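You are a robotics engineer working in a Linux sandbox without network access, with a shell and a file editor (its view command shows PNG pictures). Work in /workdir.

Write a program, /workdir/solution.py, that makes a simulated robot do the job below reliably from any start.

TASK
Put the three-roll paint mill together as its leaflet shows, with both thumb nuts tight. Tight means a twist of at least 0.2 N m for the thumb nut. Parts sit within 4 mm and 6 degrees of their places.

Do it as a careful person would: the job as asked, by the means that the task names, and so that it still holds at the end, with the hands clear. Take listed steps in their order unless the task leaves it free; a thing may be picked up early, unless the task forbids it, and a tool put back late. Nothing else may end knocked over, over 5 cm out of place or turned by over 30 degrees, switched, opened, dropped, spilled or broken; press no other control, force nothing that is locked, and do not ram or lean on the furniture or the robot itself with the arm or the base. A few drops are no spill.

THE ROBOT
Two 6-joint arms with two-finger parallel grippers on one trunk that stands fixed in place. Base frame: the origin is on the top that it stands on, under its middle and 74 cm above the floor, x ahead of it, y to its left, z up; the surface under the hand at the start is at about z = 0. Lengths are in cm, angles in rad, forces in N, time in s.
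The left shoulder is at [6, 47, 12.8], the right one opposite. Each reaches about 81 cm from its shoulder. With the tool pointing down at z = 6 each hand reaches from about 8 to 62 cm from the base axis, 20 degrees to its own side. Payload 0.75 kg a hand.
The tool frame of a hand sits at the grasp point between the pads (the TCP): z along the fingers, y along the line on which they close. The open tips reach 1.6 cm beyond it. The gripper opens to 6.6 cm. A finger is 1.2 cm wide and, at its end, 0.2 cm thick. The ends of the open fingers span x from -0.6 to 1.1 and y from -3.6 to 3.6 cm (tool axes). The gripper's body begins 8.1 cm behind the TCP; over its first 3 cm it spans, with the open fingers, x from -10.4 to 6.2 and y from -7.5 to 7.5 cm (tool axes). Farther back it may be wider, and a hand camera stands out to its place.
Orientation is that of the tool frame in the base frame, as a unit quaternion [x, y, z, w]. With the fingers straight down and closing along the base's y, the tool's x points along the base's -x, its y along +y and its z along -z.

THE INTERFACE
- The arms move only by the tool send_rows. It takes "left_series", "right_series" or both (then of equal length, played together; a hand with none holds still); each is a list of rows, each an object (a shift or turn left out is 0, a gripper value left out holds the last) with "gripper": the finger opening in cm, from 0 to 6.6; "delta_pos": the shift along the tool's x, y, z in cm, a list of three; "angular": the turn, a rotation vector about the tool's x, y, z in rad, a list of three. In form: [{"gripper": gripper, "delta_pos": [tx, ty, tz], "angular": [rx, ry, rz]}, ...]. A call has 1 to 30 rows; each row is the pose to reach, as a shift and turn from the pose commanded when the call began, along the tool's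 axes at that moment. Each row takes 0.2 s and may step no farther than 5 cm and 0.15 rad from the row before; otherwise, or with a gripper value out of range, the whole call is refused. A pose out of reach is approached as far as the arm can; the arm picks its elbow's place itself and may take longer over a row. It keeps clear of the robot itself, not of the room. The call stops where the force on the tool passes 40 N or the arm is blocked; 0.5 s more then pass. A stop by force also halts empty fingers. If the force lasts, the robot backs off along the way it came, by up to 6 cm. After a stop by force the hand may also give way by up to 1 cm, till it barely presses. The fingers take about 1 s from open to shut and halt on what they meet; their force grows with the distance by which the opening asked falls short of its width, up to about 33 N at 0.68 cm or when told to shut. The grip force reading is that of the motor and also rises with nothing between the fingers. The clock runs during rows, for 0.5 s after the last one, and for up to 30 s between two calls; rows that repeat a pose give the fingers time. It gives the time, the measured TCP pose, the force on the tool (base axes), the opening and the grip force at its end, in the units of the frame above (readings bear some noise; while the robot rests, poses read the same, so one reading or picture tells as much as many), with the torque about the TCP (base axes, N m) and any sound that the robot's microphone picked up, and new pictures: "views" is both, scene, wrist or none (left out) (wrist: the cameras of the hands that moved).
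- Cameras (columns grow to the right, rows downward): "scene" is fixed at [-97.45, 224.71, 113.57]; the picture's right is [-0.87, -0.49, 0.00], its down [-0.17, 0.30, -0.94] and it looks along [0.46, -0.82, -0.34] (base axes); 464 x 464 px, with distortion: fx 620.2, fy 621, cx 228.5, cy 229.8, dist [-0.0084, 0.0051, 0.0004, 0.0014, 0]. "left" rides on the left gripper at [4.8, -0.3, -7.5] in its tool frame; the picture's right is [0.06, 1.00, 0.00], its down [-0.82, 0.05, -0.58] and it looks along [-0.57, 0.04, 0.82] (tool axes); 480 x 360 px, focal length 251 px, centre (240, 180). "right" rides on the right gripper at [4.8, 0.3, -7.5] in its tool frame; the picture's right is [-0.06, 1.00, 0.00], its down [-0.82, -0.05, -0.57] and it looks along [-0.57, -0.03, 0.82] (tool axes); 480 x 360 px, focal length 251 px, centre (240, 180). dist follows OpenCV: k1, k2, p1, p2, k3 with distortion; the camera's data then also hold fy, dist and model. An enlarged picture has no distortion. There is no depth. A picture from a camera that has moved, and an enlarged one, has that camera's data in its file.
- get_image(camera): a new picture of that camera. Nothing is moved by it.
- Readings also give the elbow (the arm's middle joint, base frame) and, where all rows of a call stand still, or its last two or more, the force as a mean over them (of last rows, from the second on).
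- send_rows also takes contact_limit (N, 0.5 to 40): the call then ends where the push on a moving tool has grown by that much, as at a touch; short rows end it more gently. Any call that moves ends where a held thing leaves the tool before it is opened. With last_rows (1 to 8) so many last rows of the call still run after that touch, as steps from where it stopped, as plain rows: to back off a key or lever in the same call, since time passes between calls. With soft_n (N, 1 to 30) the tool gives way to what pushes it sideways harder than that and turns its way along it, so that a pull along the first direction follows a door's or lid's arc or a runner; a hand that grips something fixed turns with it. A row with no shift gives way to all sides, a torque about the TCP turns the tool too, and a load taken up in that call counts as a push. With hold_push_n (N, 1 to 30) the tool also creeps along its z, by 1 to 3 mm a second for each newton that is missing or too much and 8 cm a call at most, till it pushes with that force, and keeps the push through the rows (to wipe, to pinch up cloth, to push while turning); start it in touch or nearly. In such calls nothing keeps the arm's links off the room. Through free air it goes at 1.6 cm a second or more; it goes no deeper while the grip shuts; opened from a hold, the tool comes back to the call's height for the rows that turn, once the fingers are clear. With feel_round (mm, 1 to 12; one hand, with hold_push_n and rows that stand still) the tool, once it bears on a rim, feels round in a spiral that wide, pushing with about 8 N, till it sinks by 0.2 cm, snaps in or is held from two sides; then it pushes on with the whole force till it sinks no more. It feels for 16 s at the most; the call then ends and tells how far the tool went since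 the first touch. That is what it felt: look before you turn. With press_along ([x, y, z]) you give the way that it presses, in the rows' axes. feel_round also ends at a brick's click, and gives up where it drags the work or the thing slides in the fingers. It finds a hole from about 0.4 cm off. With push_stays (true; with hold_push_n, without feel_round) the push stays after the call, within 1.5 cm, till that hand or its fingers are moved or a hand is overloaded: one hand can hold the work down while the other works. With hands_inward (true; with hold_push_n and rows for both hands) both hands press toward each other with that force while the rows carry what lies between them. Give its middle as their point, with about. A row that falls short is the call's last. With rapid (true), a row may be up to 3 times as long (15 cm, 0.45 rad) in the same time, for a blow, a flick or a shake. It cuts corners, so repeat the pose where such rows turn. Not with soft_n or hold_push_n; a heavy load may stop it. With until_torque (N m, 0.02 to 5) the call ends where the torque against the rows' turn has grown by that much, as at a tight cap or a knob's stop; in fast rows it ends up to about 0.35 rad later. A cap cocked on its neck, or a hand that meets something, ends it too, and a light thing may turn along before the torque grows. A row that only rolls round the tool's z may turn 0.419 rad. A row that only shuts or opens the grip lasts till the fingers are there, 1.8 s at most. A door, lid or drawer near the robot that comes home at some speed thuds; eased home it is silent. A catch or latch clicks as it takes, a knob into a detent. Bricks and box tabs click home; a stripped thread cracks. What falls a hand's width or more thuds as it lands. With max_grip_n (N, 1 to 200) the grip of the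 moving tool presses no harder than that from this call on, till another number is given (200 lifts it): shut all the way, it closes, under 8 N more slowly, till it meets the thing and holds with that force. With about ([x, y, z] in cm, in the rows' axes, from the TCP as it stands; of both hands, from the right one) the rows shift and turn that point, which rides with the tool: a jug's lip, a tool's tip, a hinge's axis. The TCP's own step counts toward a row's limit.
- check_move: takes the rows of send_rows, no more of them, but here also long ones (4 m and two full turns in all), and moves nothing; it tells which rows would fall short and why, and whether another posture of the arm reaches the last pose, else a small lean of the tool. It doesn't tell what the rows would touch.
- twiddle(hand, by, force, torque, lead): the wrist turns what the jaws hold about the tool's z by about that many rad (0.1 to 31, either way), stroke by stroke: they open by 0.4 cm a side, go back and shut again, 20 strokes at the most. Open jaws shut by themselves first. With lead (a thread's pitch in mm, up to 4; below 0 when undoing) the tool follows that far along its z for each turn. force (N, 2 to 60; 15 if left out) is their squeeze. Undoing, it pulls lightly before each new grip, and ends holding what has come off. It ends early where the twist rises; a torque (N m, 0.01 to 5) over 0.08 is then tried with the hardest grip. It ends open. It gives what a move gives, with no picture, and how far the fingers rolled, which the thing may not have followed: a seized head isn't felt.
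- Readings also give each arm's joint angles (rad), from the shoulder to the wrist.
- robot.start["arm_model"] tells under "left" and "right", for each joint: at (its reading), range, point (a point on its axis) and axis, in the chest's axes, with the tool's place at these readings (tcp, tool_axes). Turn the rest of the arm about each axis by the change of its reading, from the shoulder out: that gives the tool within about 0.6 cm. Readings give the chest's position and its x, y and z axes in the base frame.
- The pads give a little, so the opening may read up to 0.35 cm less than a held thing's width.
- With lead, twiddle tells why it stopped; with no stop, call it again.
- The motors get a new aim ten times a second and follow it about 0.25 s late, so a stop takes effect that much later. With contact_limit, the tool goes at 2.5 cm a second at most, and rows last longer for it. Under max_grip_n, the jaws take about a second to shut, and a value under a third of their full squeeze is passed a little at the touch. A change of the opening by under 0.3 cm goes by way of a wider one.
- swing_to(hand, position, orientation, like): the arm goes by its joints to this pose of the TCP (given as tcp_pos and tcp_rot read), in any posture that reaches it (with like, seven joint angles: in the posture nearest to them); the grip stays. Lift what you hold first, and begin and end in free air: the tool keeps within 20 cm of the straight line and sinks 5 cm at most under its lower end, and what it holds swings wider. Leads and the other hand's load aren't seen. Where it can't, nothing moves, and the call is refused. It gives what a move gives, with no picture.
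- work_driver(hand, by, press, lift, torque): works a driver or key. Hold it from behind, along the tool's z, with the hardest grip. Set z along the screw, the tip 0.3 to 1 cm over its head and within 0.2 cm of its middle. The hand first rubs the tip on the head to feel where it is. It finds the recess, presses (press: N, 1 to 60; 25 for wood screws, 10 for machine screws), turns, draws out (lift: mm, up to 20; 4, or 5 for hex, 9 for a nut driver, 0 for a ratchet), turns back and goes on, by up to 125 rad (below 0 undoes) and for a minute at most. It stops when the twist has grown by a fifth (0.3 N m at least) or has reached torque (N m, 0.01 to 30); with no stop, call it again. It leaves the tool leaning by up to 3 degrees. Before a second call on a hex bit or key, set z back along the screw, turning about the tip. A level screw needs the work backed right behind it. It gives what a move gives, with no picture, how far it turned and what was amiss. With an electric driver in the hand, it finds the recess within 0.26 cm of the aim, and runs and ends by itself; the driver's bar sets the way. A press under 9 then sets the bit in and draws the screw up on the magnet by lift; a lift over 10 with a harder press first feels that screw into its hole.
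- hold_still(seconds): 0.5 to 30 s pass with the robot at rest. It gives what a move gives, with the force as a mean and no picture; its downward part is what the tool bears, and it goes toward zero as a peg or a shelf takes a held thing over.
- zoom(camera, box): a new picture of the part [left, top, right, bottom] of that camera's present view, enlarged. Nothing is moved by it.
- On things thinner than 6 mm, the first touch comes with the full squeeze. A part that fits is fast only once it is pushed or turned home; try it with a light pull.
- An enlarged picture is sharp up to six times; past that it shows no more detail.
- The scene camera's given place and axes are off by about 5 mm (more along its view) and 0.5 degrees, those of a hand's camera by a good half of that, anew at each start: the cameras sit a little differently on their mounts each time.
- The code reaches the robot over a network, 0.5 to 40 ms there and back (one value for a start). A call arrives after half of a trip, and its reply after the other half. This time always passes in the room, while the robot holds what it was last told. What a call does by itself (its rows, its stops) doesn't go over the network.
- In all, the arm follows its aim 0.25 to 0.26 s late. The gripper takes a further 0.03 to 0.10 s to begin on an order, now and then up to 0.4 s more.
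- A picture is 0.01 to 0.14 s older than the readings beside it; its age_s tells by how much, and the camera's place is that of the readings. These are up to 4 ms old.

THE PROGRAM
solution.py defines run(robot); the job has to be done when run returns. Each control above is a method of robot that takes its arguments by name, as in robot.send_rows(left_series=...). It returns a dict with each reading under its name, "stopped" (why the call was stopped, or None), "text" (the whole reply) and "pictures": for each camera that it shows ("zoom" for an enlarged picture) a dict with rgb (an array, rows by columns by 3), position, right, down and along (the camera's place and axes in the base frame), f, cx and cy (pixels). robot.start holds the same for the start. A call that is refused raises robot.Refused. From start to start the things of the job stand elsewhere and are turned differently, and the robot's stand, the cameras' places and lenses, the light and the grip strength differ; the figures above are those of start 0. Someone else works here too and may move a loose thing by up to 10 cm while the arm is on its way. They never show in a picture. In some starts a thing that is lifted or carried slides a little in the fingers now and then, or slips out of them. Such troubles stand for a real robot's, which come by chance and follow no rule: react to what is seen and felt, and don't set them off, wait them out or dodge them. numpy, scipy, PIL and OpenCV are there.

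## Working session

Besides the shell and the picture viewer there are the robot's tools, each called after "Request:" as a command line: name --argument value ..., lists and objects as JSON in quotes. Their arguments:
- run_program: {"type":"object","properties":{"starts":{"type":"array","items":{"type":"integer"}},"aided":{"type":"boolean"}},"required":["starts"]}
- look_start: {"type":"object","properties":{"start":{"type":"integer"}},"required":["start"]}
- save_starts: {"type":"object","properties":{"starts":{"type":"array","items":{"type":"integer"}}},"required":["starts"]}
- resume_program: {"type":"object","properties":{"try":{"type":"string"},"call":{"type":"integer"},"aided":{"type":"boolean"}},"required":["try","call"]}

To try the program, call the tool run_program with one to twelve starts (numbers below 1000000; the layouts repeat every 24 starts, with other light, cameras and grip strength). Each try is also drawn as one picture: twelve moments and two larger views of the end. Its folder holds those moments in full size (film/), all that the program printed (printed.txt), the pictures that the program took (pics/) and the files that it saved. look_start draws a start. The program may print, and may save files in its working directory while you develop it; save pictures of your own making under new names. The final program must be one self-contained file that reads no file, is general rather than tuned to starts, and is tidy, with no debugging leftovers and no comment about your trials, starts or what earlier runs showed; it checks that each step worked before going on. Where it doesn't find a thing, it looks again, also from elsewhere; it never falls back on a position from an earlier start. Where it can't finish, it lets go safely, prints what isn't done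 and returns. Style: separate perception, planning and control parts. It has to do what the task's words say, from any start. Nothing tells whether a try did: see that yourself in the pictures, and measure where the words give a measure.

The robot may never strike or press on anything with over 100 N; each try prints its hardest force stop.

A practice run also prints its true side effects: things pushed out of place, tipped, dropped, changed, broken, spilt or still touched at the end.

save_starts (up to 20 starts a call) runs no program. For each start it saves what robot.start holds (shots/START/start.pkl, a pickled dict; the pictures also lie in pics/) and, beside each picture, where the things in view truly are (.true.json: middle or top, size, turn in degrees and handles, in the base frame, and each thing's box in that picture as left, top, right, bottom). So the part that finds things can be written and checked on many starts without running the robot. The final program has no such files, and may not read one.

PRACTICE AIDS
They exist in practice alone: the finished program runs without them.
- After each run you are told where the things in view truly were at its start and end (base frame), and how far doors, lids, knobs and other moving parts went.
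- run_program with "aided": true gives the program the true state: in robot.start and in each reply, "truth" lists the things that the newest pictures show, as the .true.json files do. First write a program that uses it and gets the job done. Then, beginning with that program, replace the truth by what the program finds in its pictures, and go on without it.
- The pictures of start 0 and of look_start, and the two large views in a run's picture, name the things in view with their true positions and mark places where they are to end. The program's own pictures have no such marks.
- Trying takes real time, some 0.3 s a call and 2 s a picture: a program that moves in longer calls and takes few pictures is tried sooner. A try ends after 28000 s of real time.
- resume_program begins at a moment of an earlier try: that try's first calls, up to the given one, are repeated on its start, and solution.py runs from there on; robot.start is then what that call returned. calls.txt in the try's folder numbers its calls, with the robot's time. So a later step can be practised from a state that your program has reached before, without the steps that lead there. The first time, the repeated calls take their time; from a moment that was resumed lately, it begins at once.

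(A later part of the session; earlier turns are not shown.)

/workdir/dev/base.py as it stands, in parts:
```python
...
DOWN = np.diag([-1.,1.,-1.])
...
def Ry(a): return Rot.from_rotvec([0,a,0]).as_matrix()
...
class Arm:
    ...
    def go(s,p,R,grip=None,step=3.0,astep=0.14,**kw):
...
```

Request:
run_program --starts '[0]' --aided true

```text
start 0: the program ran to its end; ended at 6 s after 15 calls; force stops 0; side effects: none; picture: runs/003_start0/film.png
truly, at the start (base frame, cm): two-gear roll middle [34.9, 17.5, 3.4], turned -90.0 degrees; brass-gear roll middle [16.3, 6.5, 2.3], turned -59.0 degrees; black-gear roll middle [20.3, 23.2, 2.0], turned -116.0 degrees; bearing comb middle [14.8, -24.5, 1.9], turned -96.0 degrees; bearing comb middle [46.4, -25.5, 1.9], turned -5.0 degrees; steel hopper middle [33.6, -22.6, 2.0], turned -108.0 degrees; steel apron chute middle [45.0, -43.0, 0.9], turned 86.0 degrees; roll mill crank middle [33.4, -34.0, 5.1], turned 90.0 degrees; thumb nut middle [49.7, -2.7, 0.8], turned 137.0 degrees; thumb nut middle [25.7, -23.3, 0.8], turned 88.0 degrees; piston middle [32.4, 32.5, 4.1], turned -90.0 degrees; palm knob middle [23.9, 34.0, 1.2], turned 90.0 degrees; steel barrel middle [33.4, 40.5, 3.1], turned -90.0 degrees; leaflet middle [64.8, -10.5, 13.3], turned -90.0 degrees; brass screw cap middle [24.4, 41.0, 0.8], turned 90.0 degrees
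truly, at the end (base frame, cm): two-gear roll middle [34.9, 17.5, 3.4], turned -90.0 degrees; brass-gear roll middle [16.3, 6.5, 2.3], turned -59.0 degrees; black-gear roll middle [20.3, 23.2, 2.0], turned -116.0 degrees; bearing comb middle [14.8, -24.5, 1.9], turned -96.0 degrees; bearing comb middle [46.4, -25.5, 1.9], turned -5.0 degrees; steel hopper middle [33.6, -22.6, 2.0], turned -108.0 degrees; steel apron chute middle [45.0, -43.0, 0.9], turned 86.0 degrees; roll mill crank middle [33.4, -34.0, 5.1], turned 90.0 degrees; thumb nut middle [49.7, -2.7, 0.8], turned 137.0 degrees; thumb nut middle [25.7, -23.3, 0.8], turned 88.0 degrees; steel barrel middle [33.4, 40.5, 3.1], turned -90.0 degrees; piston middle [32.4, 32.5, 4.1], turned -90.0 degrees; palm knob middle [23.9, 34.0, 1.2], turned 90.0 degrees; brass screw cap middle [24.4, 41.0, 0.8], turned 90.0 degrees; leaflet middle [64.8, -10.5, 13.3], turned -90.0 degrees; leaflet middle [59.8, 53.0, 13.3], turned -90.0 degrees
left cmd [30. 35. 26.] meas [30.09 34.93 26.1 ] rot err [-0.34 -0.23  0.23] t 2.3
right cmd [ 38. -10.  24.] meas [ 37.89 -10.34  23.88] rot err [-0.51  0.6  -0.35] t 3.8
taken
right cmd [33. -5. 24.] meas [34.9  -6.08 23.81] rot err [  0.94 -20.38  -0.5 ] t 5.7
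2.00 times; it has an f, cx and cy of its own
{'position': array([31.7 , -5.9 , 32.15]), 'right': array([0.0633, 0.998 , 0.0052]), 'down': array([ 0.9118, -0.0599,  0.4061]), 'along': array([ 0.4055, -0.021 , -0.9138]), 'f': 501.4, 'cx': 240.0, 'cy': 240.0, 'age_s': 0.039, 'rgb': (360, 480, 3)}
```

```bash
cd /workdir; ls runs/003_start0 runs/003_start0/pics; cat runs/003_start0/calls.txt; python3 -c "
from PIL import Image
import numpy as np,glob
fs=sorted(glob.glob('runs/003_start0/pics/*zoom*.png'))
ims=[np.array(Image.open(f).convert('RGB')) for f in fs[:9]]
print([i.shape for i in ims])
Image.fromarray(np.vstack([np.hstack(ims[i*3:i*3+3]) for i in range(3)])[::-1,::-1]).save('/tmp/m0.png')
"
```

```text
runs/003_start0:
calls.txt
film
film.png
pics
printed.txt
solution.py

runs/003_start0/pics:
000_left.json
000_left.png
000_right.json
000_right.png
000_scene.json
000_scene.png
003_right.json
003_right.png
004_zoom.json
004_zoom.png
005_zoom.json
005_zoom.png
006_zoom.json
006_zoom.png
007_zoom.json
007_zoom.png
008_zoom.json
008_zoom.png
009_zoom.json
009_zoom.png
010_zoom.json
010_zoom.png
011_zoom.json
011_zoom.png
012_zoom.json
012_zoom.png
015_right.json
015_right.png
016_zoom.json
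016_zoom.png
1 2.3 s send_rows
2 3.8 s send_rows
3 3.8 s get_image
4 3.9 s zoom
5 3.9 s zoom
6 3.9 s zoom
7 3.9 s zoom
8 3.9 s zoom
9 3.9 s zoom
10 3.9 s zoom
11 3.9 s zoom
12 4.0 s zoom
13 5.7 s send_rows
14 5.7 s get_image
15 5.7 s zoom
[(360, 480, 3), (360, 480, 3), (360, 480, 3), (360, 480, 3), (360, 480, 3), (360, 480, 3), (360, 480, 3), (360, 480, 3), (360, 480, 3)]
```

View /tmp/m0.png

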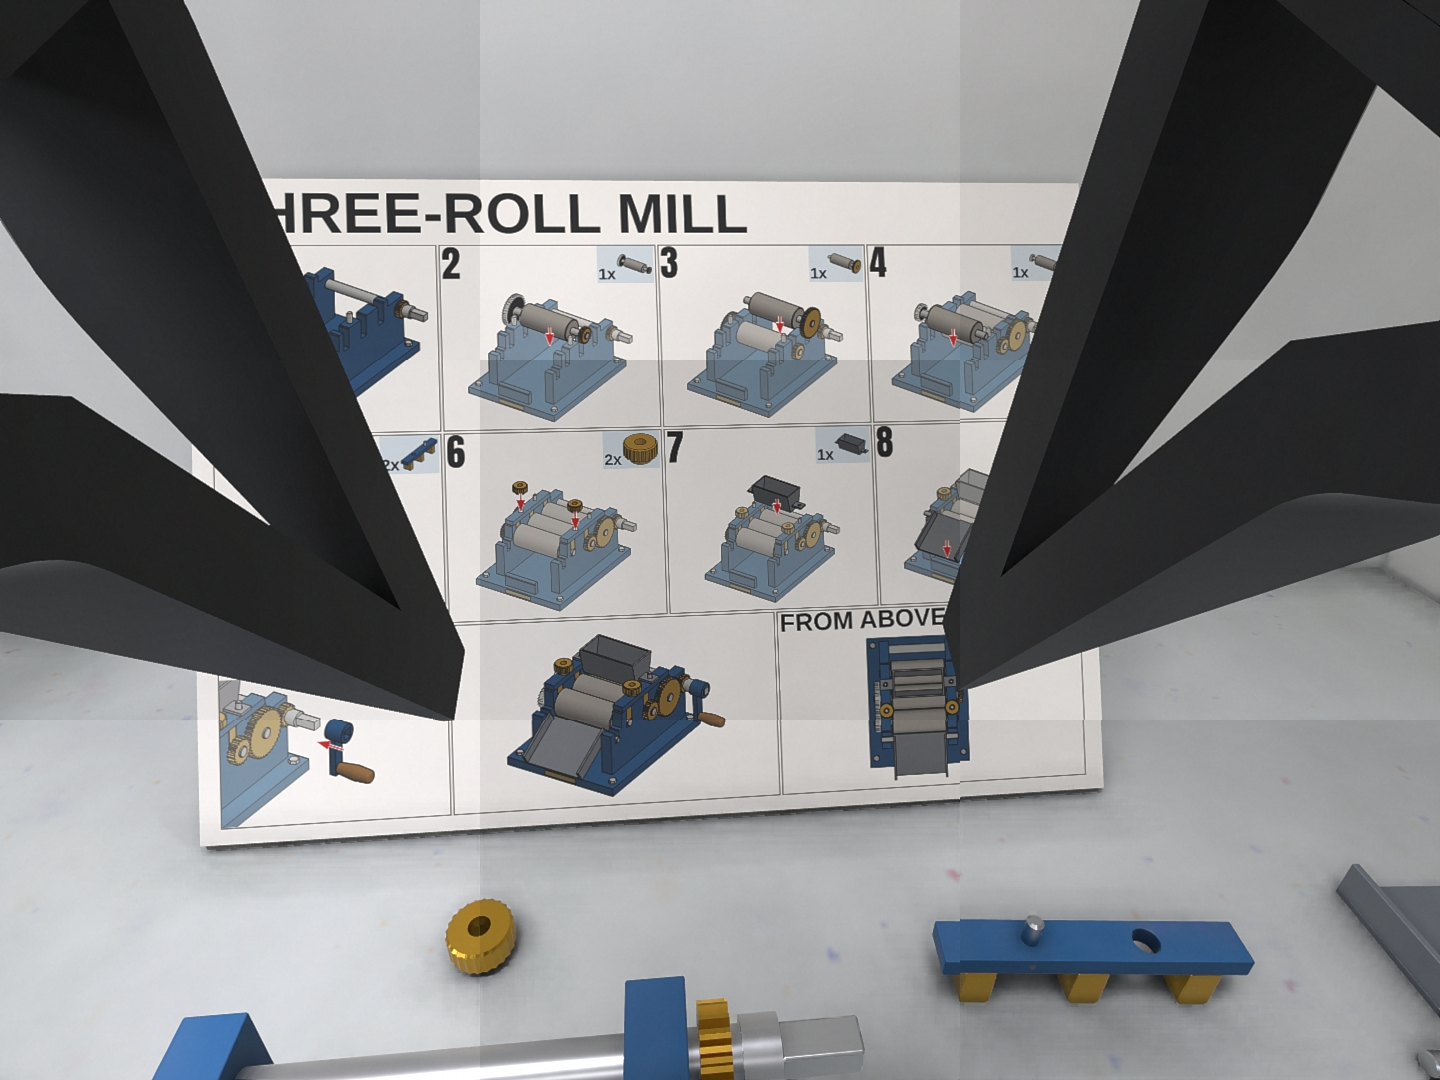

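```bash
cd /workdir && cat >> dev/base.py <<'EOF'
def proj(pic,P):
    d=np.array(P,float)-pic['position']
    z=d@pic['along']
    return np.array([pic['cx']+pic['f']*(d@pic['right'])/z, pic['cy']+pic['f']*(d@pic['down'])/z])
def zoom_at(robot,cam,pic,P,half):
    u,v=proj(pic,P)
    u=np.clip(u,half*4/3,480-half*4/3); v=np.clip(v,half,360-half)
    return robot.zoom(camera=cam,box=[int(u-half*4/3),int(v-half),int(u+half*4/3),int(v+half)])
EOF
cat > dev/e1.py <<'EOF'
def run(robot):
    L=Arm(robot,'left'); R=Arm(robot,'right')
    L.go([30,35,26],DOWN)
    for y in (3,-8,-20):
        R.go([47,y,27],Ry(-0.55)@DOWN)
        robot.get_image(camera='right')
        for yy in (0,60,120,180,240):
            robot.zoom(camera='right',box=[160,yy,320,yy+120])
EOF
cat dev/base.py dev/e1.py > solution.py
```

```text
(no output)
```

Request:
run_program --starts '[0]' --aided true

```text
start 0: the program ran to its end; ended at 7 s after 22 calls; force stops 0; side effects: none; picture: runs/004_start0/film.png
truly, at the start (base frame, cm): two-gear roll middle [34.9, 17.5, 3.4], turned -90.0 degrees; brass-gear roll middle [16.3, 6.5, 2.3], turned -59.0 degrees; black-gear roll middle [20.3, 23.2, 2.0], turned -116.0 degrees; bearing comb middle [14.8, -24.5, 1.9], turned -96.0 degrees; bearing comb middle [46.4, -25.5, 1.9], turned -5.0 degrees; steel hopper middle [33.6, -22.6, 2.0], turned -108.0 degrees; steel apron chute middle [45.0, -43.0, 0.9], turned 86.0 degrees; roll mill crank middle [33.4, -34.0, 5.1], turned 90.0 degrees; thumb nut middle [49.7, -2.7, 0.8], turned 137.0 degrees; thumb nut middle [25.7, -23.3, 0.8], turned 88.0 degrees; piston middle [32.4, 32.5, 4.1], turned -90.0 degrees; palm knob middle [23.9, 34.0, 1.2], turned 90.0 degrees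; steel barrel middle [33.4, 40.5, 3.1], turned -90.0 degrees; leaflet middle [64.8, -10.5, 13.3], turned -90.0 degrees; brass screw cap middle [24.4, 41.0, 0.8], turned 90.0 degrees
truly, at the end (base frame, cm): two-gear roll middle [34.9, 17.5, 3.4], turned -90.0 degrees; brass-gear roll middle [16.3, 6.5, 2.3], turned -59.0 degrees; black-gear roll middle [20.3, 23.2, 2.0], turned -116.0 degrees; bearing comb middle [14.8, -24.5, 1.9], turned -96.0 degrees; bearing comb middle [46.4, -25.5, 1.9], turned -5.0 degrees; steel hopper middle [33.6, -22.6, 2.0], turned -108.0 degrees; steel apron chute middle [45.0, -43.0, 0.9], turned 86.0 degrees; roll mill crank middle [33.4, -34.0, 5.1], turned 90.0 degrees; thumb nut middle [49.7, -2.7, 0.8], turned 137.0 degrees; steel barrel middle [33.4, 40.5, 3.1], turned -90.0 degrees; piston middle [32.4, 32.5, 4.1], turned -90.0 degrees; palm knob middle [23.9, 34.0, 1.2], turned 90.0 degrees; brass screw cap middle [24.4, 41.0, 0.8], turned 90.0 degrees; leaflet middle [64.8, -10.5, 13.3], turned -90.0 degrees; leaflet middle [59.8, 53.0, 13.3], turned -90.0 degrees; brass nozzle middle [23.9, 69.2, 2.9], turned -90.0 degrees
left cmd [30. 35. 26.] meas [30.08 34.87 26.07] rot err [-0.34 -0.23  0.23] t 2.3
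right cmd [47.  3. 27.] meas [41.3  -4.61 26.49] rot err [-0.77 11.01 -0.22] t 4.3
right cmd [47. -8. 27.] meas [ 41.46 -15.09  26.14] rot err [-0.63 10.89 -0.3 ] t 5.8
right cmd [ 47. -20.  27.] meas [ 41.41 -27.14  26.48] rot err [-0.19 11.01 -0.17] t 7.2
```

```bash
cd /workdir; cat > dev/mont.py <<'EOF'
import sys,glob,numpy as np
from PIL import Image
# usage: mont.py out cols rot180 files...
out=sys.argv[1]; cols=int(sys.argv[2]); rot=int(sys.argv[3]); fs=sys.argv[4:]
ims=[np.array(Image.open(f).convert('RGB')) for f in fs]
if rot: ims=[i[::-1,::-1] for i in ims]
h=max(i.shape[0] for i in ims); w=max(i.shape[1] for i in ims)
rows=(len(ims)+cols-1)//cols
M=np.zeros((rows*h,cols*w,3),np.uint8)
for k,i in enumerate(ims):
    M[k//cols*h:k//cols*h+i.shape[0],k%cols*w:k%cols*w+i.shape[1]]=i
Image.fromarray(M).save(out)
EOF
ls runs/004_start0/pics/*.png; cd runs/004_start0/pics; python3 /workdir/dev/mont.py /tmp/m0.png 3 1 003_right.png 010_right.png 017_right.png 007_zoom.png 014_zoom.png 021_zoom.png 006_zoom.png 013_zoom.png 020_zoom.png 004_zoom.png 011_zoom.png 018_zoom.png
```

```text
runs/004_start0/pics/000_left.png
runs/004_start0/pics/000_right.png
runs/004_start0/pics/000_scene.png
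runs/004_start0/pics/003_right.png
runs/004_start0/pics/004_zoom.png
runs/004_start0/pics/005_zoom.png
runs/004_start0/pics/006_zoom.png
runs/004_start0/pics/007_zoom.png
runs/004_start0/pics/008_zoom.png
runs/004_start0/pics/011_right.png
runs/004_start0/pics/012_zoom.png
runs/004_start0/pics/013_zoom.png
runs/004_start0/pics/014_zoom.png
runs/004_start0/pics/015_zoom.png
runs/004_start0/pics/016_zoom.png
runs/004_start0/pics/018_right.png
runs/004_start0/pics/019_zoom.png
runs/004_start0/pics/020_zoom.png
runs/004_start0/pics/021_zoom.png
runs/004_start0/pics/022_zoom.png
runs/004_start0/pics/023_zoom.pngTraceback (most recent call last):
  File "/workdir/dev/mont.py", line 5, in <module>
    ims=[np.array(Image.open(f).convert('RGB')) for f in fs]
                  ~~~~~~~~~~^^^
    fp = builtins.open(filename, "rb")
FileNotFoundError: [Errno 2] No such file or directory: '010_right.png'
```

```bash
cd /workdir/runs/004_start0/pics; python3 /workdir/dev/mont.py /tmp/m0.png 3 1 003_right.png 011_right.png 018_right.png 007_zoom.png 015_zoom.png 022_zoom.png 006_zoom.png 014_zoom.png 021_zoom.png 004_zoom.png 012_zoom.png 019_zoom.png
```

```text
(no output)
```

View /tmp/m0.png

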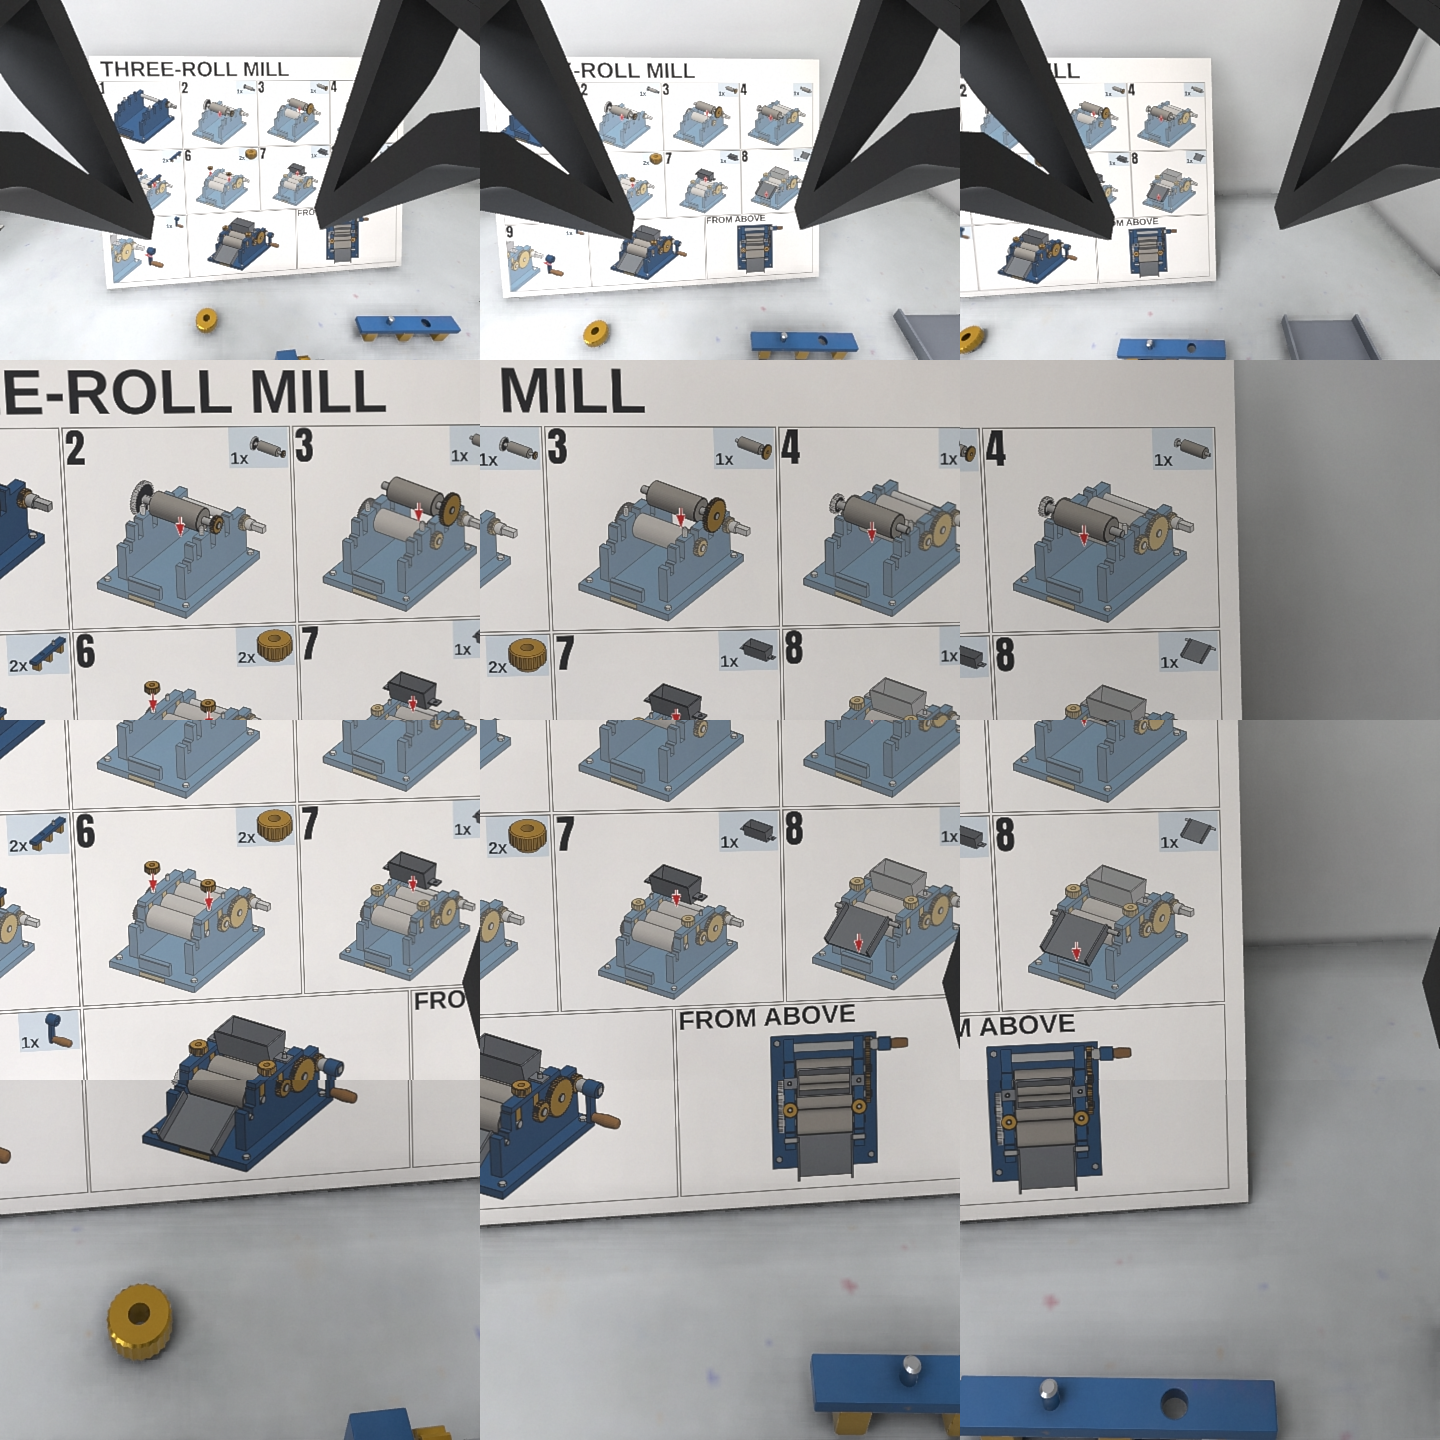

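View /workdir/runs/004_start0/film.png

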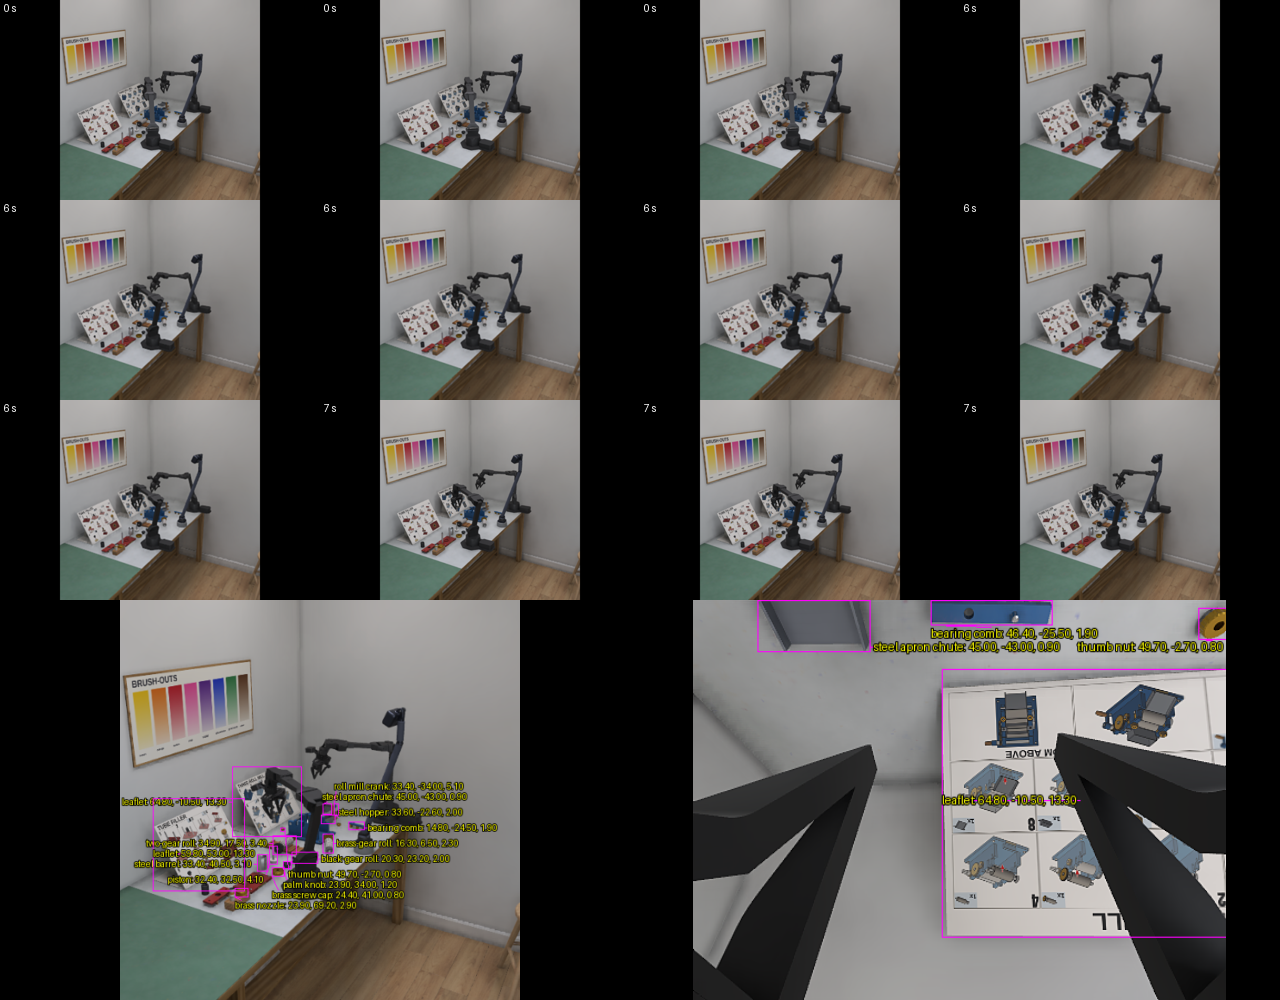

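```bash
cd /workdir; ls runs/004_start0/film; python3 -c "
from PIL import Image
import glob
for f in sorted(glob.glob('runs/004_start0/film/*')): print(f, Image.open(f).size)"
```

```text
00_0s.png
01_0s.png
02_0s.png
03_6s.png
04_6s.png
05_6s.png
06_6s.png
07_6s.png
08_6s.png
09_7s.png
10_7s.png
11_7s.png
runs/004_start0/film/00_0s.png (640, 400)
runs/004_start0/film/01_0s.png (640, 400)
runs/004_start0/film/02_0s.png (640, 400)
runs/004_start0/film/03_6s.png (640, 400)
runs/004_start0/film/04_6s.png (640, 400)
runs/004_start0/film/05_6s.png (640, 400)
runs/004_start0/film/06_6s.png (640, 400)
runs/004_start0/film/07_6s.png (640, 400)
runs/004_start0/film/08_6s.png (640, 400)
runs/004_start0/film/09_7s.png (640, 400)
runs/004_start0/film/10_7s.png (640, 400)
runs/004_start0/film/11_7s.png (640, 400)
```

```bash
cd /workdir && cat > dev/base.py <<'EOF'
import numpy as np, pickle, time
from scipy.spatial.transform import Rotation as Rot
DOWN = np.diag([-1.,1.,-1.])
def Rz(a): return Rot.from_rotvec([0,0,a]).as_matrix()
def Ry(a): return Rot.from_rotvec([0,a,0]).as_matrix()
def Rx(a): return Rot.from_rotvec([a,0,0]).as_matrix()
LOG=[]
def keep(r,tag):
    LOG.append((tag,{k:v for k,v in r.items() if k not in('text',)}))
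def dump():
    pickle.dump(LOG,open('log.pkl','wb'))
class Arm:
    def __init__(s, robot, hand):
        s.r=robot; s.h=hand
        s.take(robot.start)
    def take(s,st):
        s.last=st
        s.p=np.array(st[s.h+'_tcp_pos']); s.R=Rot.from_quat(st[s.h+'_tcp_rot']).as_matrix()
    def go(s,p,R,grip=None,step=3.0,astep=0.14,quiet=False,**kw):
        p=np.array(p,float)
        while True:
            d=s.R.T@(p-s.p); w=Rot.from_matrix(s.R.T@R).as_rotvec()
            n=max(1,int(np.ceil(max(np.linalg.norm(d)/step,np.linalg.norm(w)/astep))))
            m=min(n,30)
            rows=[]
            for i in range(1,m+1):
                row={'delta_pos':list(d*i/n),'angular':list(w*i/n)}
                if grip is not None: row['gripper']=grip
                rows.append(row)
            s.take(s.r.send_rows(**{s.h+'_series':rows},**kw))
            if s.last['stopped']: print('STOP',s.last['stopped']); break
            if m==n: break
        if not quiet: print(s.h,'cmd',p.round(2),'meas',s.p,'rot err',np.degrees(Rot.from_matrix(s.R@R.T).as_rotvec()).round(2), 't',s.last['time'])
        return s.last
    def look(s,P,dist,az,tilt,**kw):
        # tool tilted by `tilt` forward, heading az; P seen 12 deg above the picture's centre
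        R=Rz(az)@Ry(-tilt)@DOWN
        a=np.radians(22)
        ray=np.array([-np.sin(a),0,np.cos(a)])
        p=np.array(P,float)-R@(np.array([4.8,0,-7.5])+dist*ray)
        return s.go(p,R,**kw)
def proj(pic,P):
    d=np.array(P,float)-pic['position']
    z=d@pic['along']
    return np.array([pic['cx']+pic['f']*(d@pic['right'])/z, pic['cy']+pic['f']*(d@pic['down'])/z])
def zoom_at(robot,cam,pic,P,half):
    u,v=proj(pic,P)
    u=np.clip(u,half*4/3,480-half*4/3); v=np.clip(v,half,360-half)
    return robot.zoom(camera=cam,box=[int(u-half*4/3),int(v-half),int(u+half*4/3),int(v+half)])
def mosaic(robot,arm,tag,x0=80,y0=0,nx=4,ny=3,w=80):
    r=robot.get_image(camera=arm.h); r=dict(r); r['arm']={k:v for k,v in arm.last.items() if k not in('pictures','text','truth')}; keep(r,tag)
    h=w*3//4
    for j in range(ny):
        for i in range(nx):
            keep(robot.zoom(camera=arm.h,box=[x0+i*w,y0+j*h,x0+(i+1)*w,y0+(j+1)*h]),tag+'_z')
EOF
cat > dev/e1.py <<'EOF'
def run(robot):
    L=Arm(robot,'left'); R=Arm(robot,'right')
    L.go([30,35,26],DOWN)
    C=np.array([33,-4,6.])
    for k,(az,tilt,dist) in enumerate([(0,-0.1,30),(1.57,0.3,30),(0.8,0.3,28),(0,0.5,28),(2.4,0.2,28),(3.14,0.0,28)]):
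        R.look(C,dist,az,tilt)
        mosaic(robot,R,f'f{k}',x0=80,y0=0,nx=2,ny=2,w=160)
    dump()
EOF
cat dev/base.py dev/e1.py > solution.py
cat > dev/stitch.py <<'EOF'
import pickle,sys,numpy as np
from PIL import Image
def stitch(log,tag):
    base=[r for t,r in log if t==tag][0]; pic=list(base['pictures'].values())[0]
    zs=[r['pictures']['zoom'] for t,r in log if t==tag+'_z']
    f=zs[0]['f']; cx=max(z['cx'] for z in zs); cy=max(z['cy'] for z in zs)
    W=int(round(cx-min(z['cx'] for z in zs)))+480; H=int(round(cy-min(z['cy'] for z in zs)))+360
    M=np.zeros((H,W,3),np.uint8)
    for z in zs:
        x=int(round(cx-z['cx'])); y=int(round(cy-z['cy'])); M[y:y+360,x:x+480]=z['rgb']
    out=dict(zs[0]); out.update(rgb=M,cx=cx,cy=cy); return out
if __name__=='__main__':
    log=pickle.load(open(sys.argv[1],'rb'))
    tags=sys.argv[4:]; cols=int(sys.argv[3])
    ims=[stitch(log,t)['rgb'][::-1,::-1] for t in tags]
    h,w=ims[0].shape[:2]; rows=(len(ims)+cols-1)//cols
    M=np.zeros((rows*h,cols*w,3),np.uint8)
    for k,i in enumerate(ims): M[k//cols*h:k//cols*h+i.shape[0],k%cols*w:k%cols*w+i.shape[1]]=i
    Image.fromarray(M).save(sys.argv[2])
EOF
```

```text
(no output)
```

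Request:
run_program --starts '[0]'

```text
start 0: the program ran to its end; ended at 16 s after 37 calls; force stops 0; side effects: none; picture: runs/005_start0/film.png
truly, at the start (base frame, cm): two-gear roll middle [34.9, 17.5, 3.4], turned -90.0 degrees; brass-gear roll middle [16.3, 6.5, 2.3], turned -59.0 degrees; black-gear roll middle [20.3, 23.2, 2.0], turned -116.0 degrees; bearing comb middle [14.8, -24.5, 1.9], turned -96.0 degrees; bearing comb middle [46.4, -25.5, 1.9], turned -5.0 degrees; steel hopper middle [33.6, -22.6, 2.0], turned -108.0 degrees; steel apron chute middle [45.0, -43.0, 0.9], turned 86.0 degrees; roll mill crank middle [33.4, -34.0, 5.1], turned 90.0 degrees; thumb nut middle [49.7, -2.7, 0.8], turned 137.0 degrees; thumb nut middle [25.7, -23.3, 0.8], turned 88.0 degrees; piston middle [32.4, 32.5, 4.1], turned -90.0 degrees; palm knob middle [23.9, 34.0, 1.2], turned 90.0 degrees; steel barrel middle [33.4, 40.5, 3.1], turned -90.0 degrees; leaflet middle [64.8, -10.5, 13.3], turned -90.0 degrees; brass screw cap middle [24.4, 41.0, 0.8], turned 90.0 degrees
truly, at the end (base frame, cm): two-gear roll middle [34.9, 17.5, 3.4], turned -90.0 degrees; brass-gear roll middle [16.3, 6.5, 2.3], turned -59.0 degrees; black-gear roll middle [20.3, 23.2, 2.0], turned -116.0 degrees; bearing comb middle [14.8, -24.5, 1.9], turned -96.0 degrees; steel hopper middle [33.6, -22.6, 2.0], turned -108.0 degrees; steel apron chute middle [45.0, -43.0, 0.9], turned 86.0 degrees; roll mill crank middle [33.4, -34.0, 5.1], turned 90.0 degrees; thumb nut middle [49.7, -2.7, 0.8], turned 137.0 degrees; thumb nut middle [25.7, -23.3, 0.8], turned 88.0 degrees; steel barrel middle [33.4, 40.5, 3.1], turned -90.0 degrees; piston middle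 [32.4, 32.5, 4.1], turned -90.0 degrees; palm knob middle [23.9, 34.0, 1.2], turned 90.0 degrees; brass screw cap middle [24.4, 41.0, 0.8], turned 90.0 degrees; leaflet middle [64.8, -10.5, 13.3], turned -90.0 degrees; leaflet middle [59.8, 53.0, 13.3], turned -90.0 degrees; brass nozzle middle [23.9, 69.2, 2.9], turned -90.0 degrees
left cmd [30. 35. 26.] meas [30.09 34.93 26.1 ] rot err [-0.34 -0.23  0.23] t 2.3
right cmd [28.62 -4.   26.86] meas [28.92 -4.12 26.75] rot err [-0.46  0.    0.02] t 4.0
right cmd [ 32.99 -16.15  23.51] meas [ 32.79 -15.85  23.17] rot err [-0.03  0.32 -0.48] t 7.0
right cmd [ 25.41 -11.81  21.96] meas [ 25.48 -11.92  22.04] rot err [ 0.11 -0.4   0.25] t 8.9
right cmd [19.16 -4.   19.47] meas [19.   -4.42 19.55] rot err [-0.31 -0.2   0.28] t 10.6
right cmd [ 39.82 -10.24  22.96] meas [39.58 -9.88 23.1 ] rot err [ 0.53  0.54 -0.32] t 15.0
right cmd [38.69 -4.01 24.46] meas [39.32 -7.35 23.6 ] rot err [  2.08   5.88 -21.58] t 16.4
```

```bash
cd /workdir; ls runs/005_start0; python3 dev/stitch.py runs/005_start0/log.pkl /tmp/m0.png 2 f0 f1 f2 f3
```

```text
calls.txt
film
film.png
log.pkl
pics
printed.txt
solution.py
```

View /tmp/m0.png

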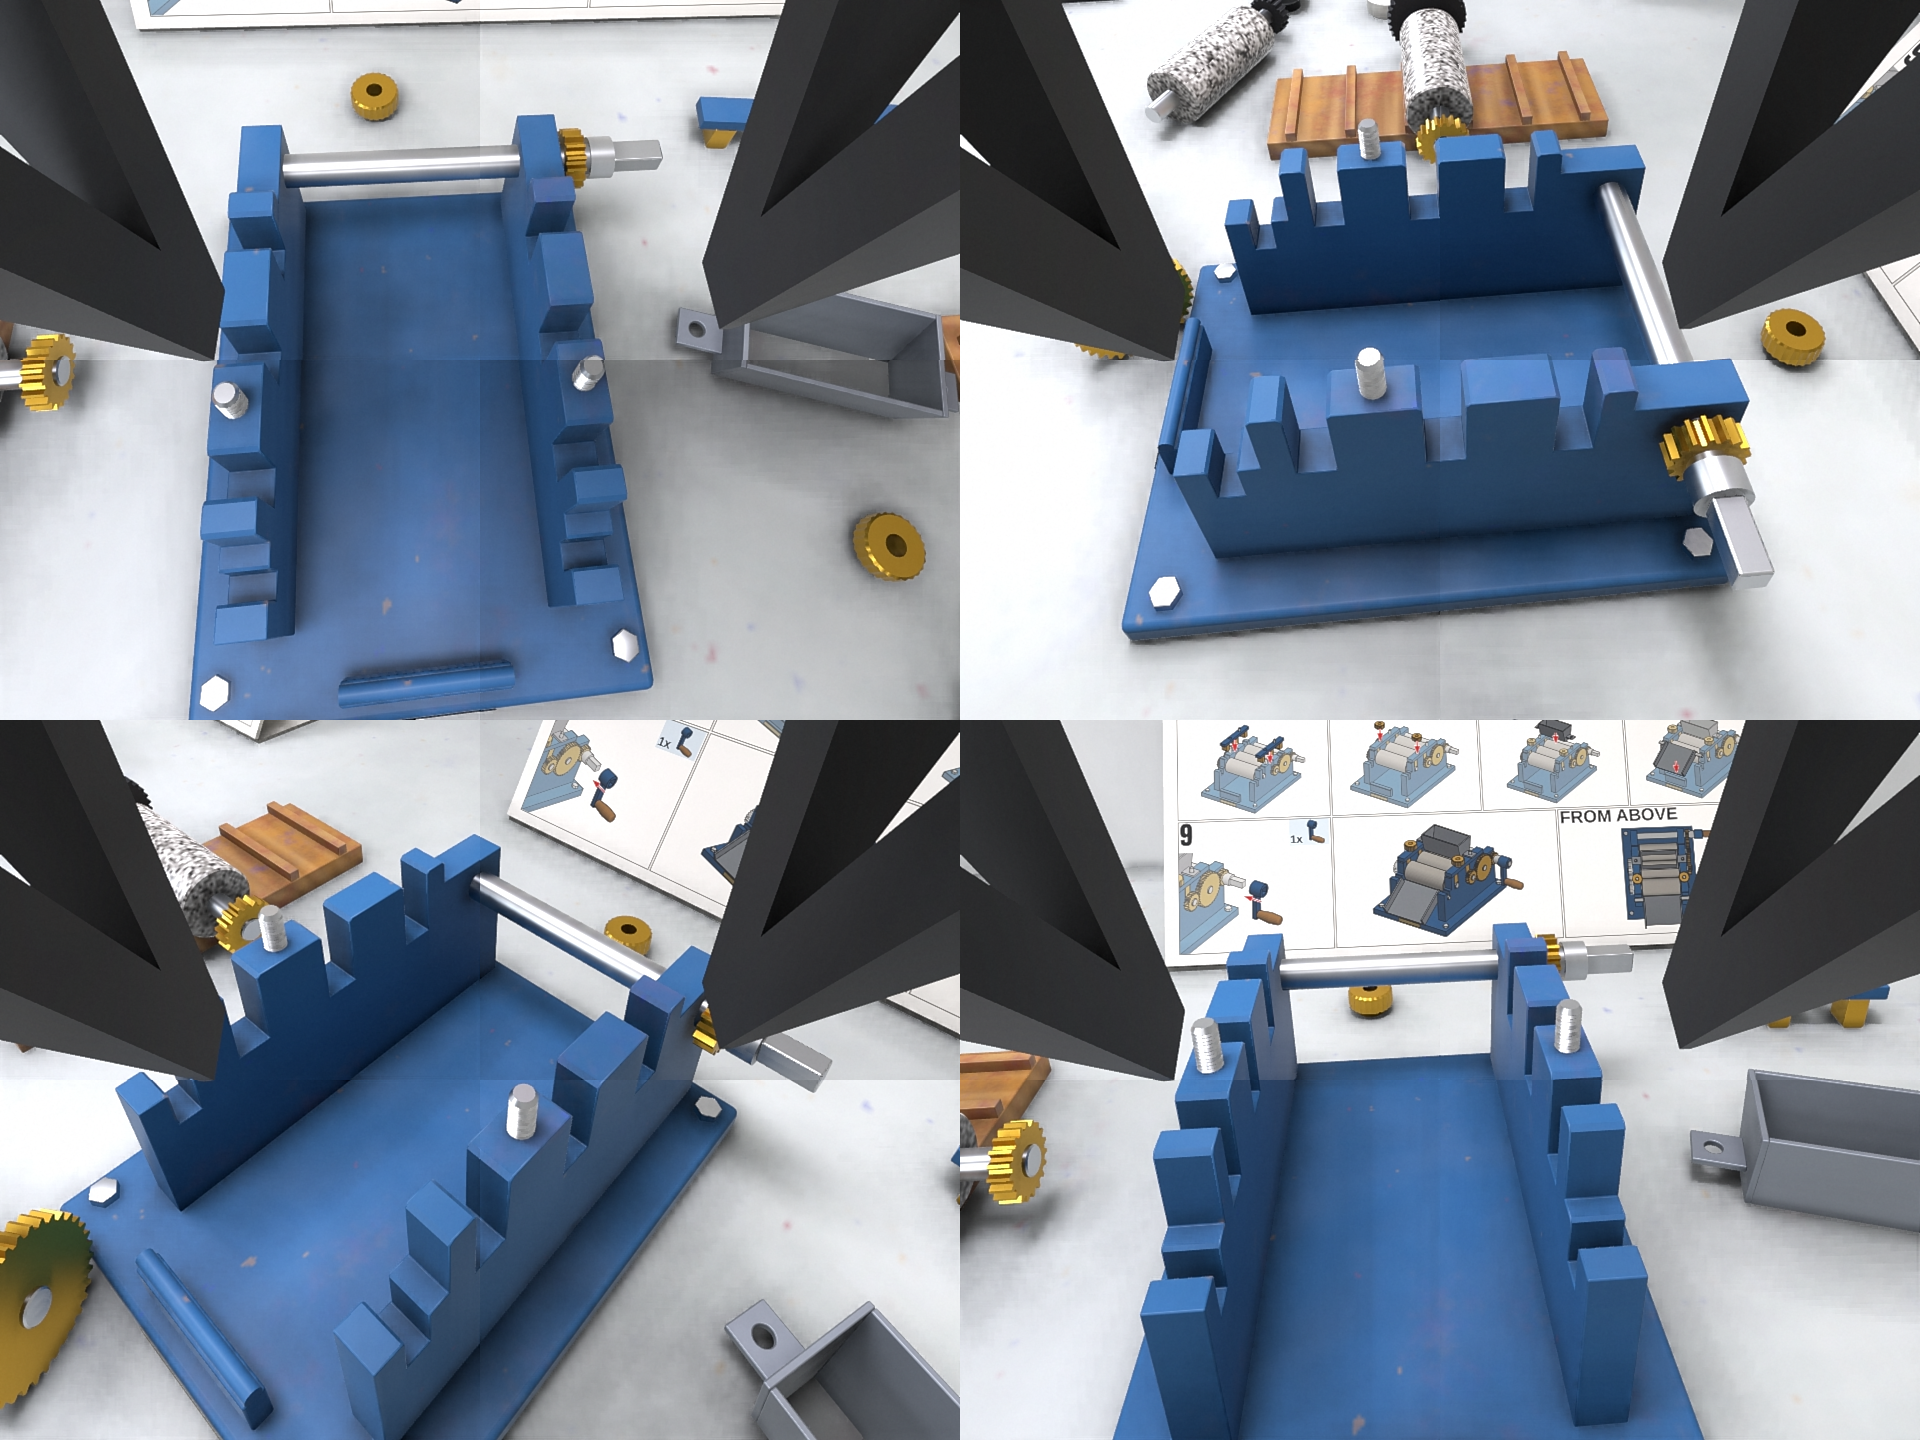

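```bash
cd /workdir && cat > dev/e1.py <<'EOF'
def run(robot):
    L=Arm(robot,'left'); R=Arm(robot,'right')
    T={}
    for t in robot.start['truth']: T.setdefault(t['name'],[]).append(t['centre'])
    def one(A,tag,P,az,tilt,dist,w=160):
        A.look(P,dist,az,tilt)
        pic=robot.get_image(camera=A.h); pic=dict(pic); pic['arm']={k:v for k,v in A.last.items() if k not in('pictures','text','truth')}; keep(pic,tag)
        u,v=proj(pic['pictures'][A.h],P)
        x0=int(np.clip(u-w/2,0,480-w)); y0=int(np.clip(v-w*3/8,0,360-w*3/4))
        for j in range(2):
            for i in range(2):
                keep(robot.zoom(camera=A.h,box=[x0+i*w//2,y0+j*w*3//8,x0+(i+1)*w//2,y0+(j+1)*w*3//8]),tag+'_z')
    for k,(az,tilt) in enumerate([(0,0.0),(0,0.6),(-1.0,0.5)]): one(L,f'two{k}',[34.9,17.5,3.4],az,tilt,24,w=208)
    L.go([30,20,25],DOWN)
    for k,(az,tilt) in enumerate([(-0.45,0.0),(-1.5,0.5)]): one(L,f'blk{k}',[20.3,23.2,2.0],az,tilt,24,w=208)
    for k,(az,tilt) in enumerate([(0.3,0.0),(-1.5,0.5)]): one(L,f'brs{k}',[16.3,6.5,2.3],az,tilt,26,w=208)
    L.go([30,35,26],DOWN)
    for k,(az,tilt) in enumerate([(0,0.0),(0,0.8),(1.2,0.6)]): one(R,f'comb{k}',[46.4,-25.5,1.9],az,tilt,26,w=160)
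    for k,(az,tilt) in enumerate([(0,0.0),(1.2,0.5),(-0.3,0.6)]): one(R,f'hop{k}',[33.6,-22.6,2],az,tilt,26,w=176)
    for k,(az,tilt) in enumerate([(0,0.0),(0,0.7),(1.3,0.5),(-1.3,0.5)]): one(R,f'chute{k}',[45,-43,0.9],az,tilt,26,w=192)
    for k,(az,tilt) in enumerate([(0,0.0),(0,0.7),(1.5,0.7),(-1.5,0.7)]): one(R,f'crank{k}',[33.4,-34,5],az,tilt,24,w=160)
    dump()
EOF
cat dev/base.py dev/e1.py > solution.py
```

```text
(no output)
```

Request:
run_program --starts '[0]' --aided true

```text
start 0: the program ran to its end; ended at 59 s after 128 calls; force stops 0; side effects: none; picture: runs/006_start0/film.png
truly, at the start (base frame, cm): two-gear roll middle [34.9, 17.5, 3.4], turned -90.0 degrees; brass-gear roll middle [16.3, 6.5, 2.3], turned -59.0 degrees; black-gear roll middle [20.3, 23.2, 2.0], turned -116.0 degrees; bearing comb middle [14.8, -24.5, 1.9], turned -96.0 degrees; bearing comb middle [46.4, -25.5, 1.9], turned -5.0 degrees; steel hopper middle [33.6, -22.6, 2.0], turned -108.0 degrees; steel apron chute middle [45.0, -43.0, 0.9], turned 86.0 degrees; roll mill crank middle [33.4, -34.0, 5.1], turned 90.0 degrees; thumb nut middle [49.7, -2.7, 0.8], turned 137.0 degrees; thumb nut middle [25.7, -23.3, 0.8], turned 88.0 degrees; piston middle [32.4, 32.5, 4.1], turned -90.0 degrees; palm knob middle [23.9, 34.0, 1.2], turned 90.0 degrees; steel barrel middle [33.4, 40.5, 3.1], turned -90.0 degrees; leaflet middle [64.8, -10.5, 13.3], turned -90.0 degrees; brass screw cap middle [24.4, 41.0, 0.8], turned 90.0 degrees
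truly, at the end (base frame, cm): two-gear roll middle [34.9, 17.5, 3.4], turned -90.0 degrees; brass-gear roll middle [16.3, 6.5, 2.3], turned -59.0 degrees; black-gear roll middle [20.3, 23.2, 2.0], turned -116.0 degrees; bearing comb middle [14.8, -24.5, 1.9], turned -96.0 degrees; bearing comb middle [46.4, -25.5, 1.9], turned -5.0 degrees; steel hopper middle [33.6, -22.6, 2.0], turned -108.0 degrees; steel apron chute middle [45.0, -43.0, 0.9], turned 86.0 degrees; roll mill crank middle [33.4, -34.0, 5.1], turned 90.0 degrees; thumb nut middle [49.7, -2.7, 0.8], turned 137.0 degrees; thumb nut middle [25.7, -23.3, 0.8], turned 88.0 degrees; steel barrel middle [33.4, 40.5, 3.1], turned -90.0 degrees; piston middle [32.4, 32.5, 4.1], turned -90.0 degrees; palm knob middle [23.9, 34.0, 1.2], turned 90.0 degrees; brass screw cap middle [24.4, 41.0, 0.8], turned 90.0 degrees; leaflet middle [64.8, -10.5, 13.3], turned -90.0 degrees; leaflet middle [59.8, 53.0, 13.3], turned -90.0 degrees
left cmd [30.71 17.5  18.15] meas [30.62 17.21 17.96] rot err [0.46 0.34 0.  ] t 1.4
left cmd [23.11 17.5  13.21] meas [23.33 17.65 13.37] rot err [-0.46 -0.28  0.34] t 3.0
left cmd [29.09 26.55 14.34] meas [28.66 26.73 14.07] rot err [-0.16 -0.06 -0.24] t 5.2
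left cmd [30. 20. 25.] meas [30.26 20.37 25.19] rot err [ 0.   -0.34 -0.11] t 7.3
left cmd [16.53 25.02 16.75] meas [16.75 24.46 16.95] rot err [-0.2   0.16  0.6 ] t 9.0
left cmd [19.54 33.92 12.94] meas [19.57 33.98 13.13] rot err [-0.25 -0.64 -0.3 ] t 11.4
left cmd [11.58  5.04 18.91] meas [11.66  5.44 18.47] rot err [ 0.7  -0.01 -0.39] t 14.8
left cmd [15.43 18.77 14.51] meas [15.03 18.22 14.58] rot err [-0.05  0.43  0.27] t 18.1
left cmd [30. 35. 26.] meas [29.68 35.18 25.58] rot err [-0.8   0.69 -0.92] t 21.1
right cmd [ 41.46 -25.5   18.51] meas [ 41.17 -25.56  18.53] rot err [ 0.11  0.57 -0.11] t 22.8
right cmd [ 31.05 -25.5    9.93] meas [ 31.61 -25.49  10.12] rot err [ 0.18 -0.58 -0.42] t 24.7
right cmd [ 41.52 -38.04  12.82] meas [ 41.02 -37.65  12.5 ] rot err [0.55 0.48 0.09] t 27.3
right cmd [ 28.66 -22.6   18.61] meas [ 28.83 -23.21  18.31] rot err [-0.92 -0.46  0.69] t 29.9
right cmd [ 29.14 -34.06  14.21] meas [ 29.24 -33.51  14.26] rot err [ 0.49 -0.16 -0.22] t 32.4
right cmd [ 20.75 -18.62  12.92] meas [ 20.86 -19.19  12.95] rot err [-0.63 -0.24  0.03] t 35.2
right cmd [ 40.06 -43.    17.51] meas [ 39.57 -42.58  16.92] rot err [ 0.92  0.69 -0.23] t 38.0
right cmd [ 30.52 -43.    10.42] meas [ 30.98 -43.18  10.68] rot err [ 0.3   0.12 -0.5 ] t 39.7
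STOP stopped in row 10 (right hand): the arm was blocked; the commanded pose is now the measured one
right cmd [ 41.71 -54.85  13.11] meas [ 41.02 -52.35  12.62] rot err [ 0.66  0.07 -0.89] t 42.6
right cmd [ 41.71 -31.15  13.11] meas [ 42.   -31.72  13.23] rot err [-0.82 -0.69 -1.37] t 47.0
right cmd [ 29.21 -34.    19.75] meas [ 29.42 -33.43  19.77] rot err [ 0.11 -0.34 -0.23] t 49.7
STOP stopped in row 5 (right hand): the arm was blocked (upper arm on something outside); the commanded pose is now the measured one
right cmd [ 20.69 -34.    13.58] meas [ 24.17 -34.62  15.65] rot err [-0.12 17.37 -3.35] t 51.2
right cmd [ 32.5  -46.68  13.58] meas [ 32.51 -45.83  13.83] rot err [1.33 0.01 0.11] t 54.2
right cmd [ 32.5  -21.32  13.58] meas [ 32.49 -21.76  13.34] rot err [-0.8  -0.34  1.23] t 59.2
```

```bash
cd /workdir; python3 dev/stitch.py runs/006_start0/log.pkl /tmp/m0.png 2 two0 two2 blk0 brs1;  python3 dev/stitch.py runs/006_start0/log.pkl /tmp/m1.png 2 comb1 comb2 hop0 hop1; python3 dev/stitch.py runs/006_start0/log.pkl /tmp/m2.png 2 chute0 chute3 crank0 crank2
```

```text
(no output)
```

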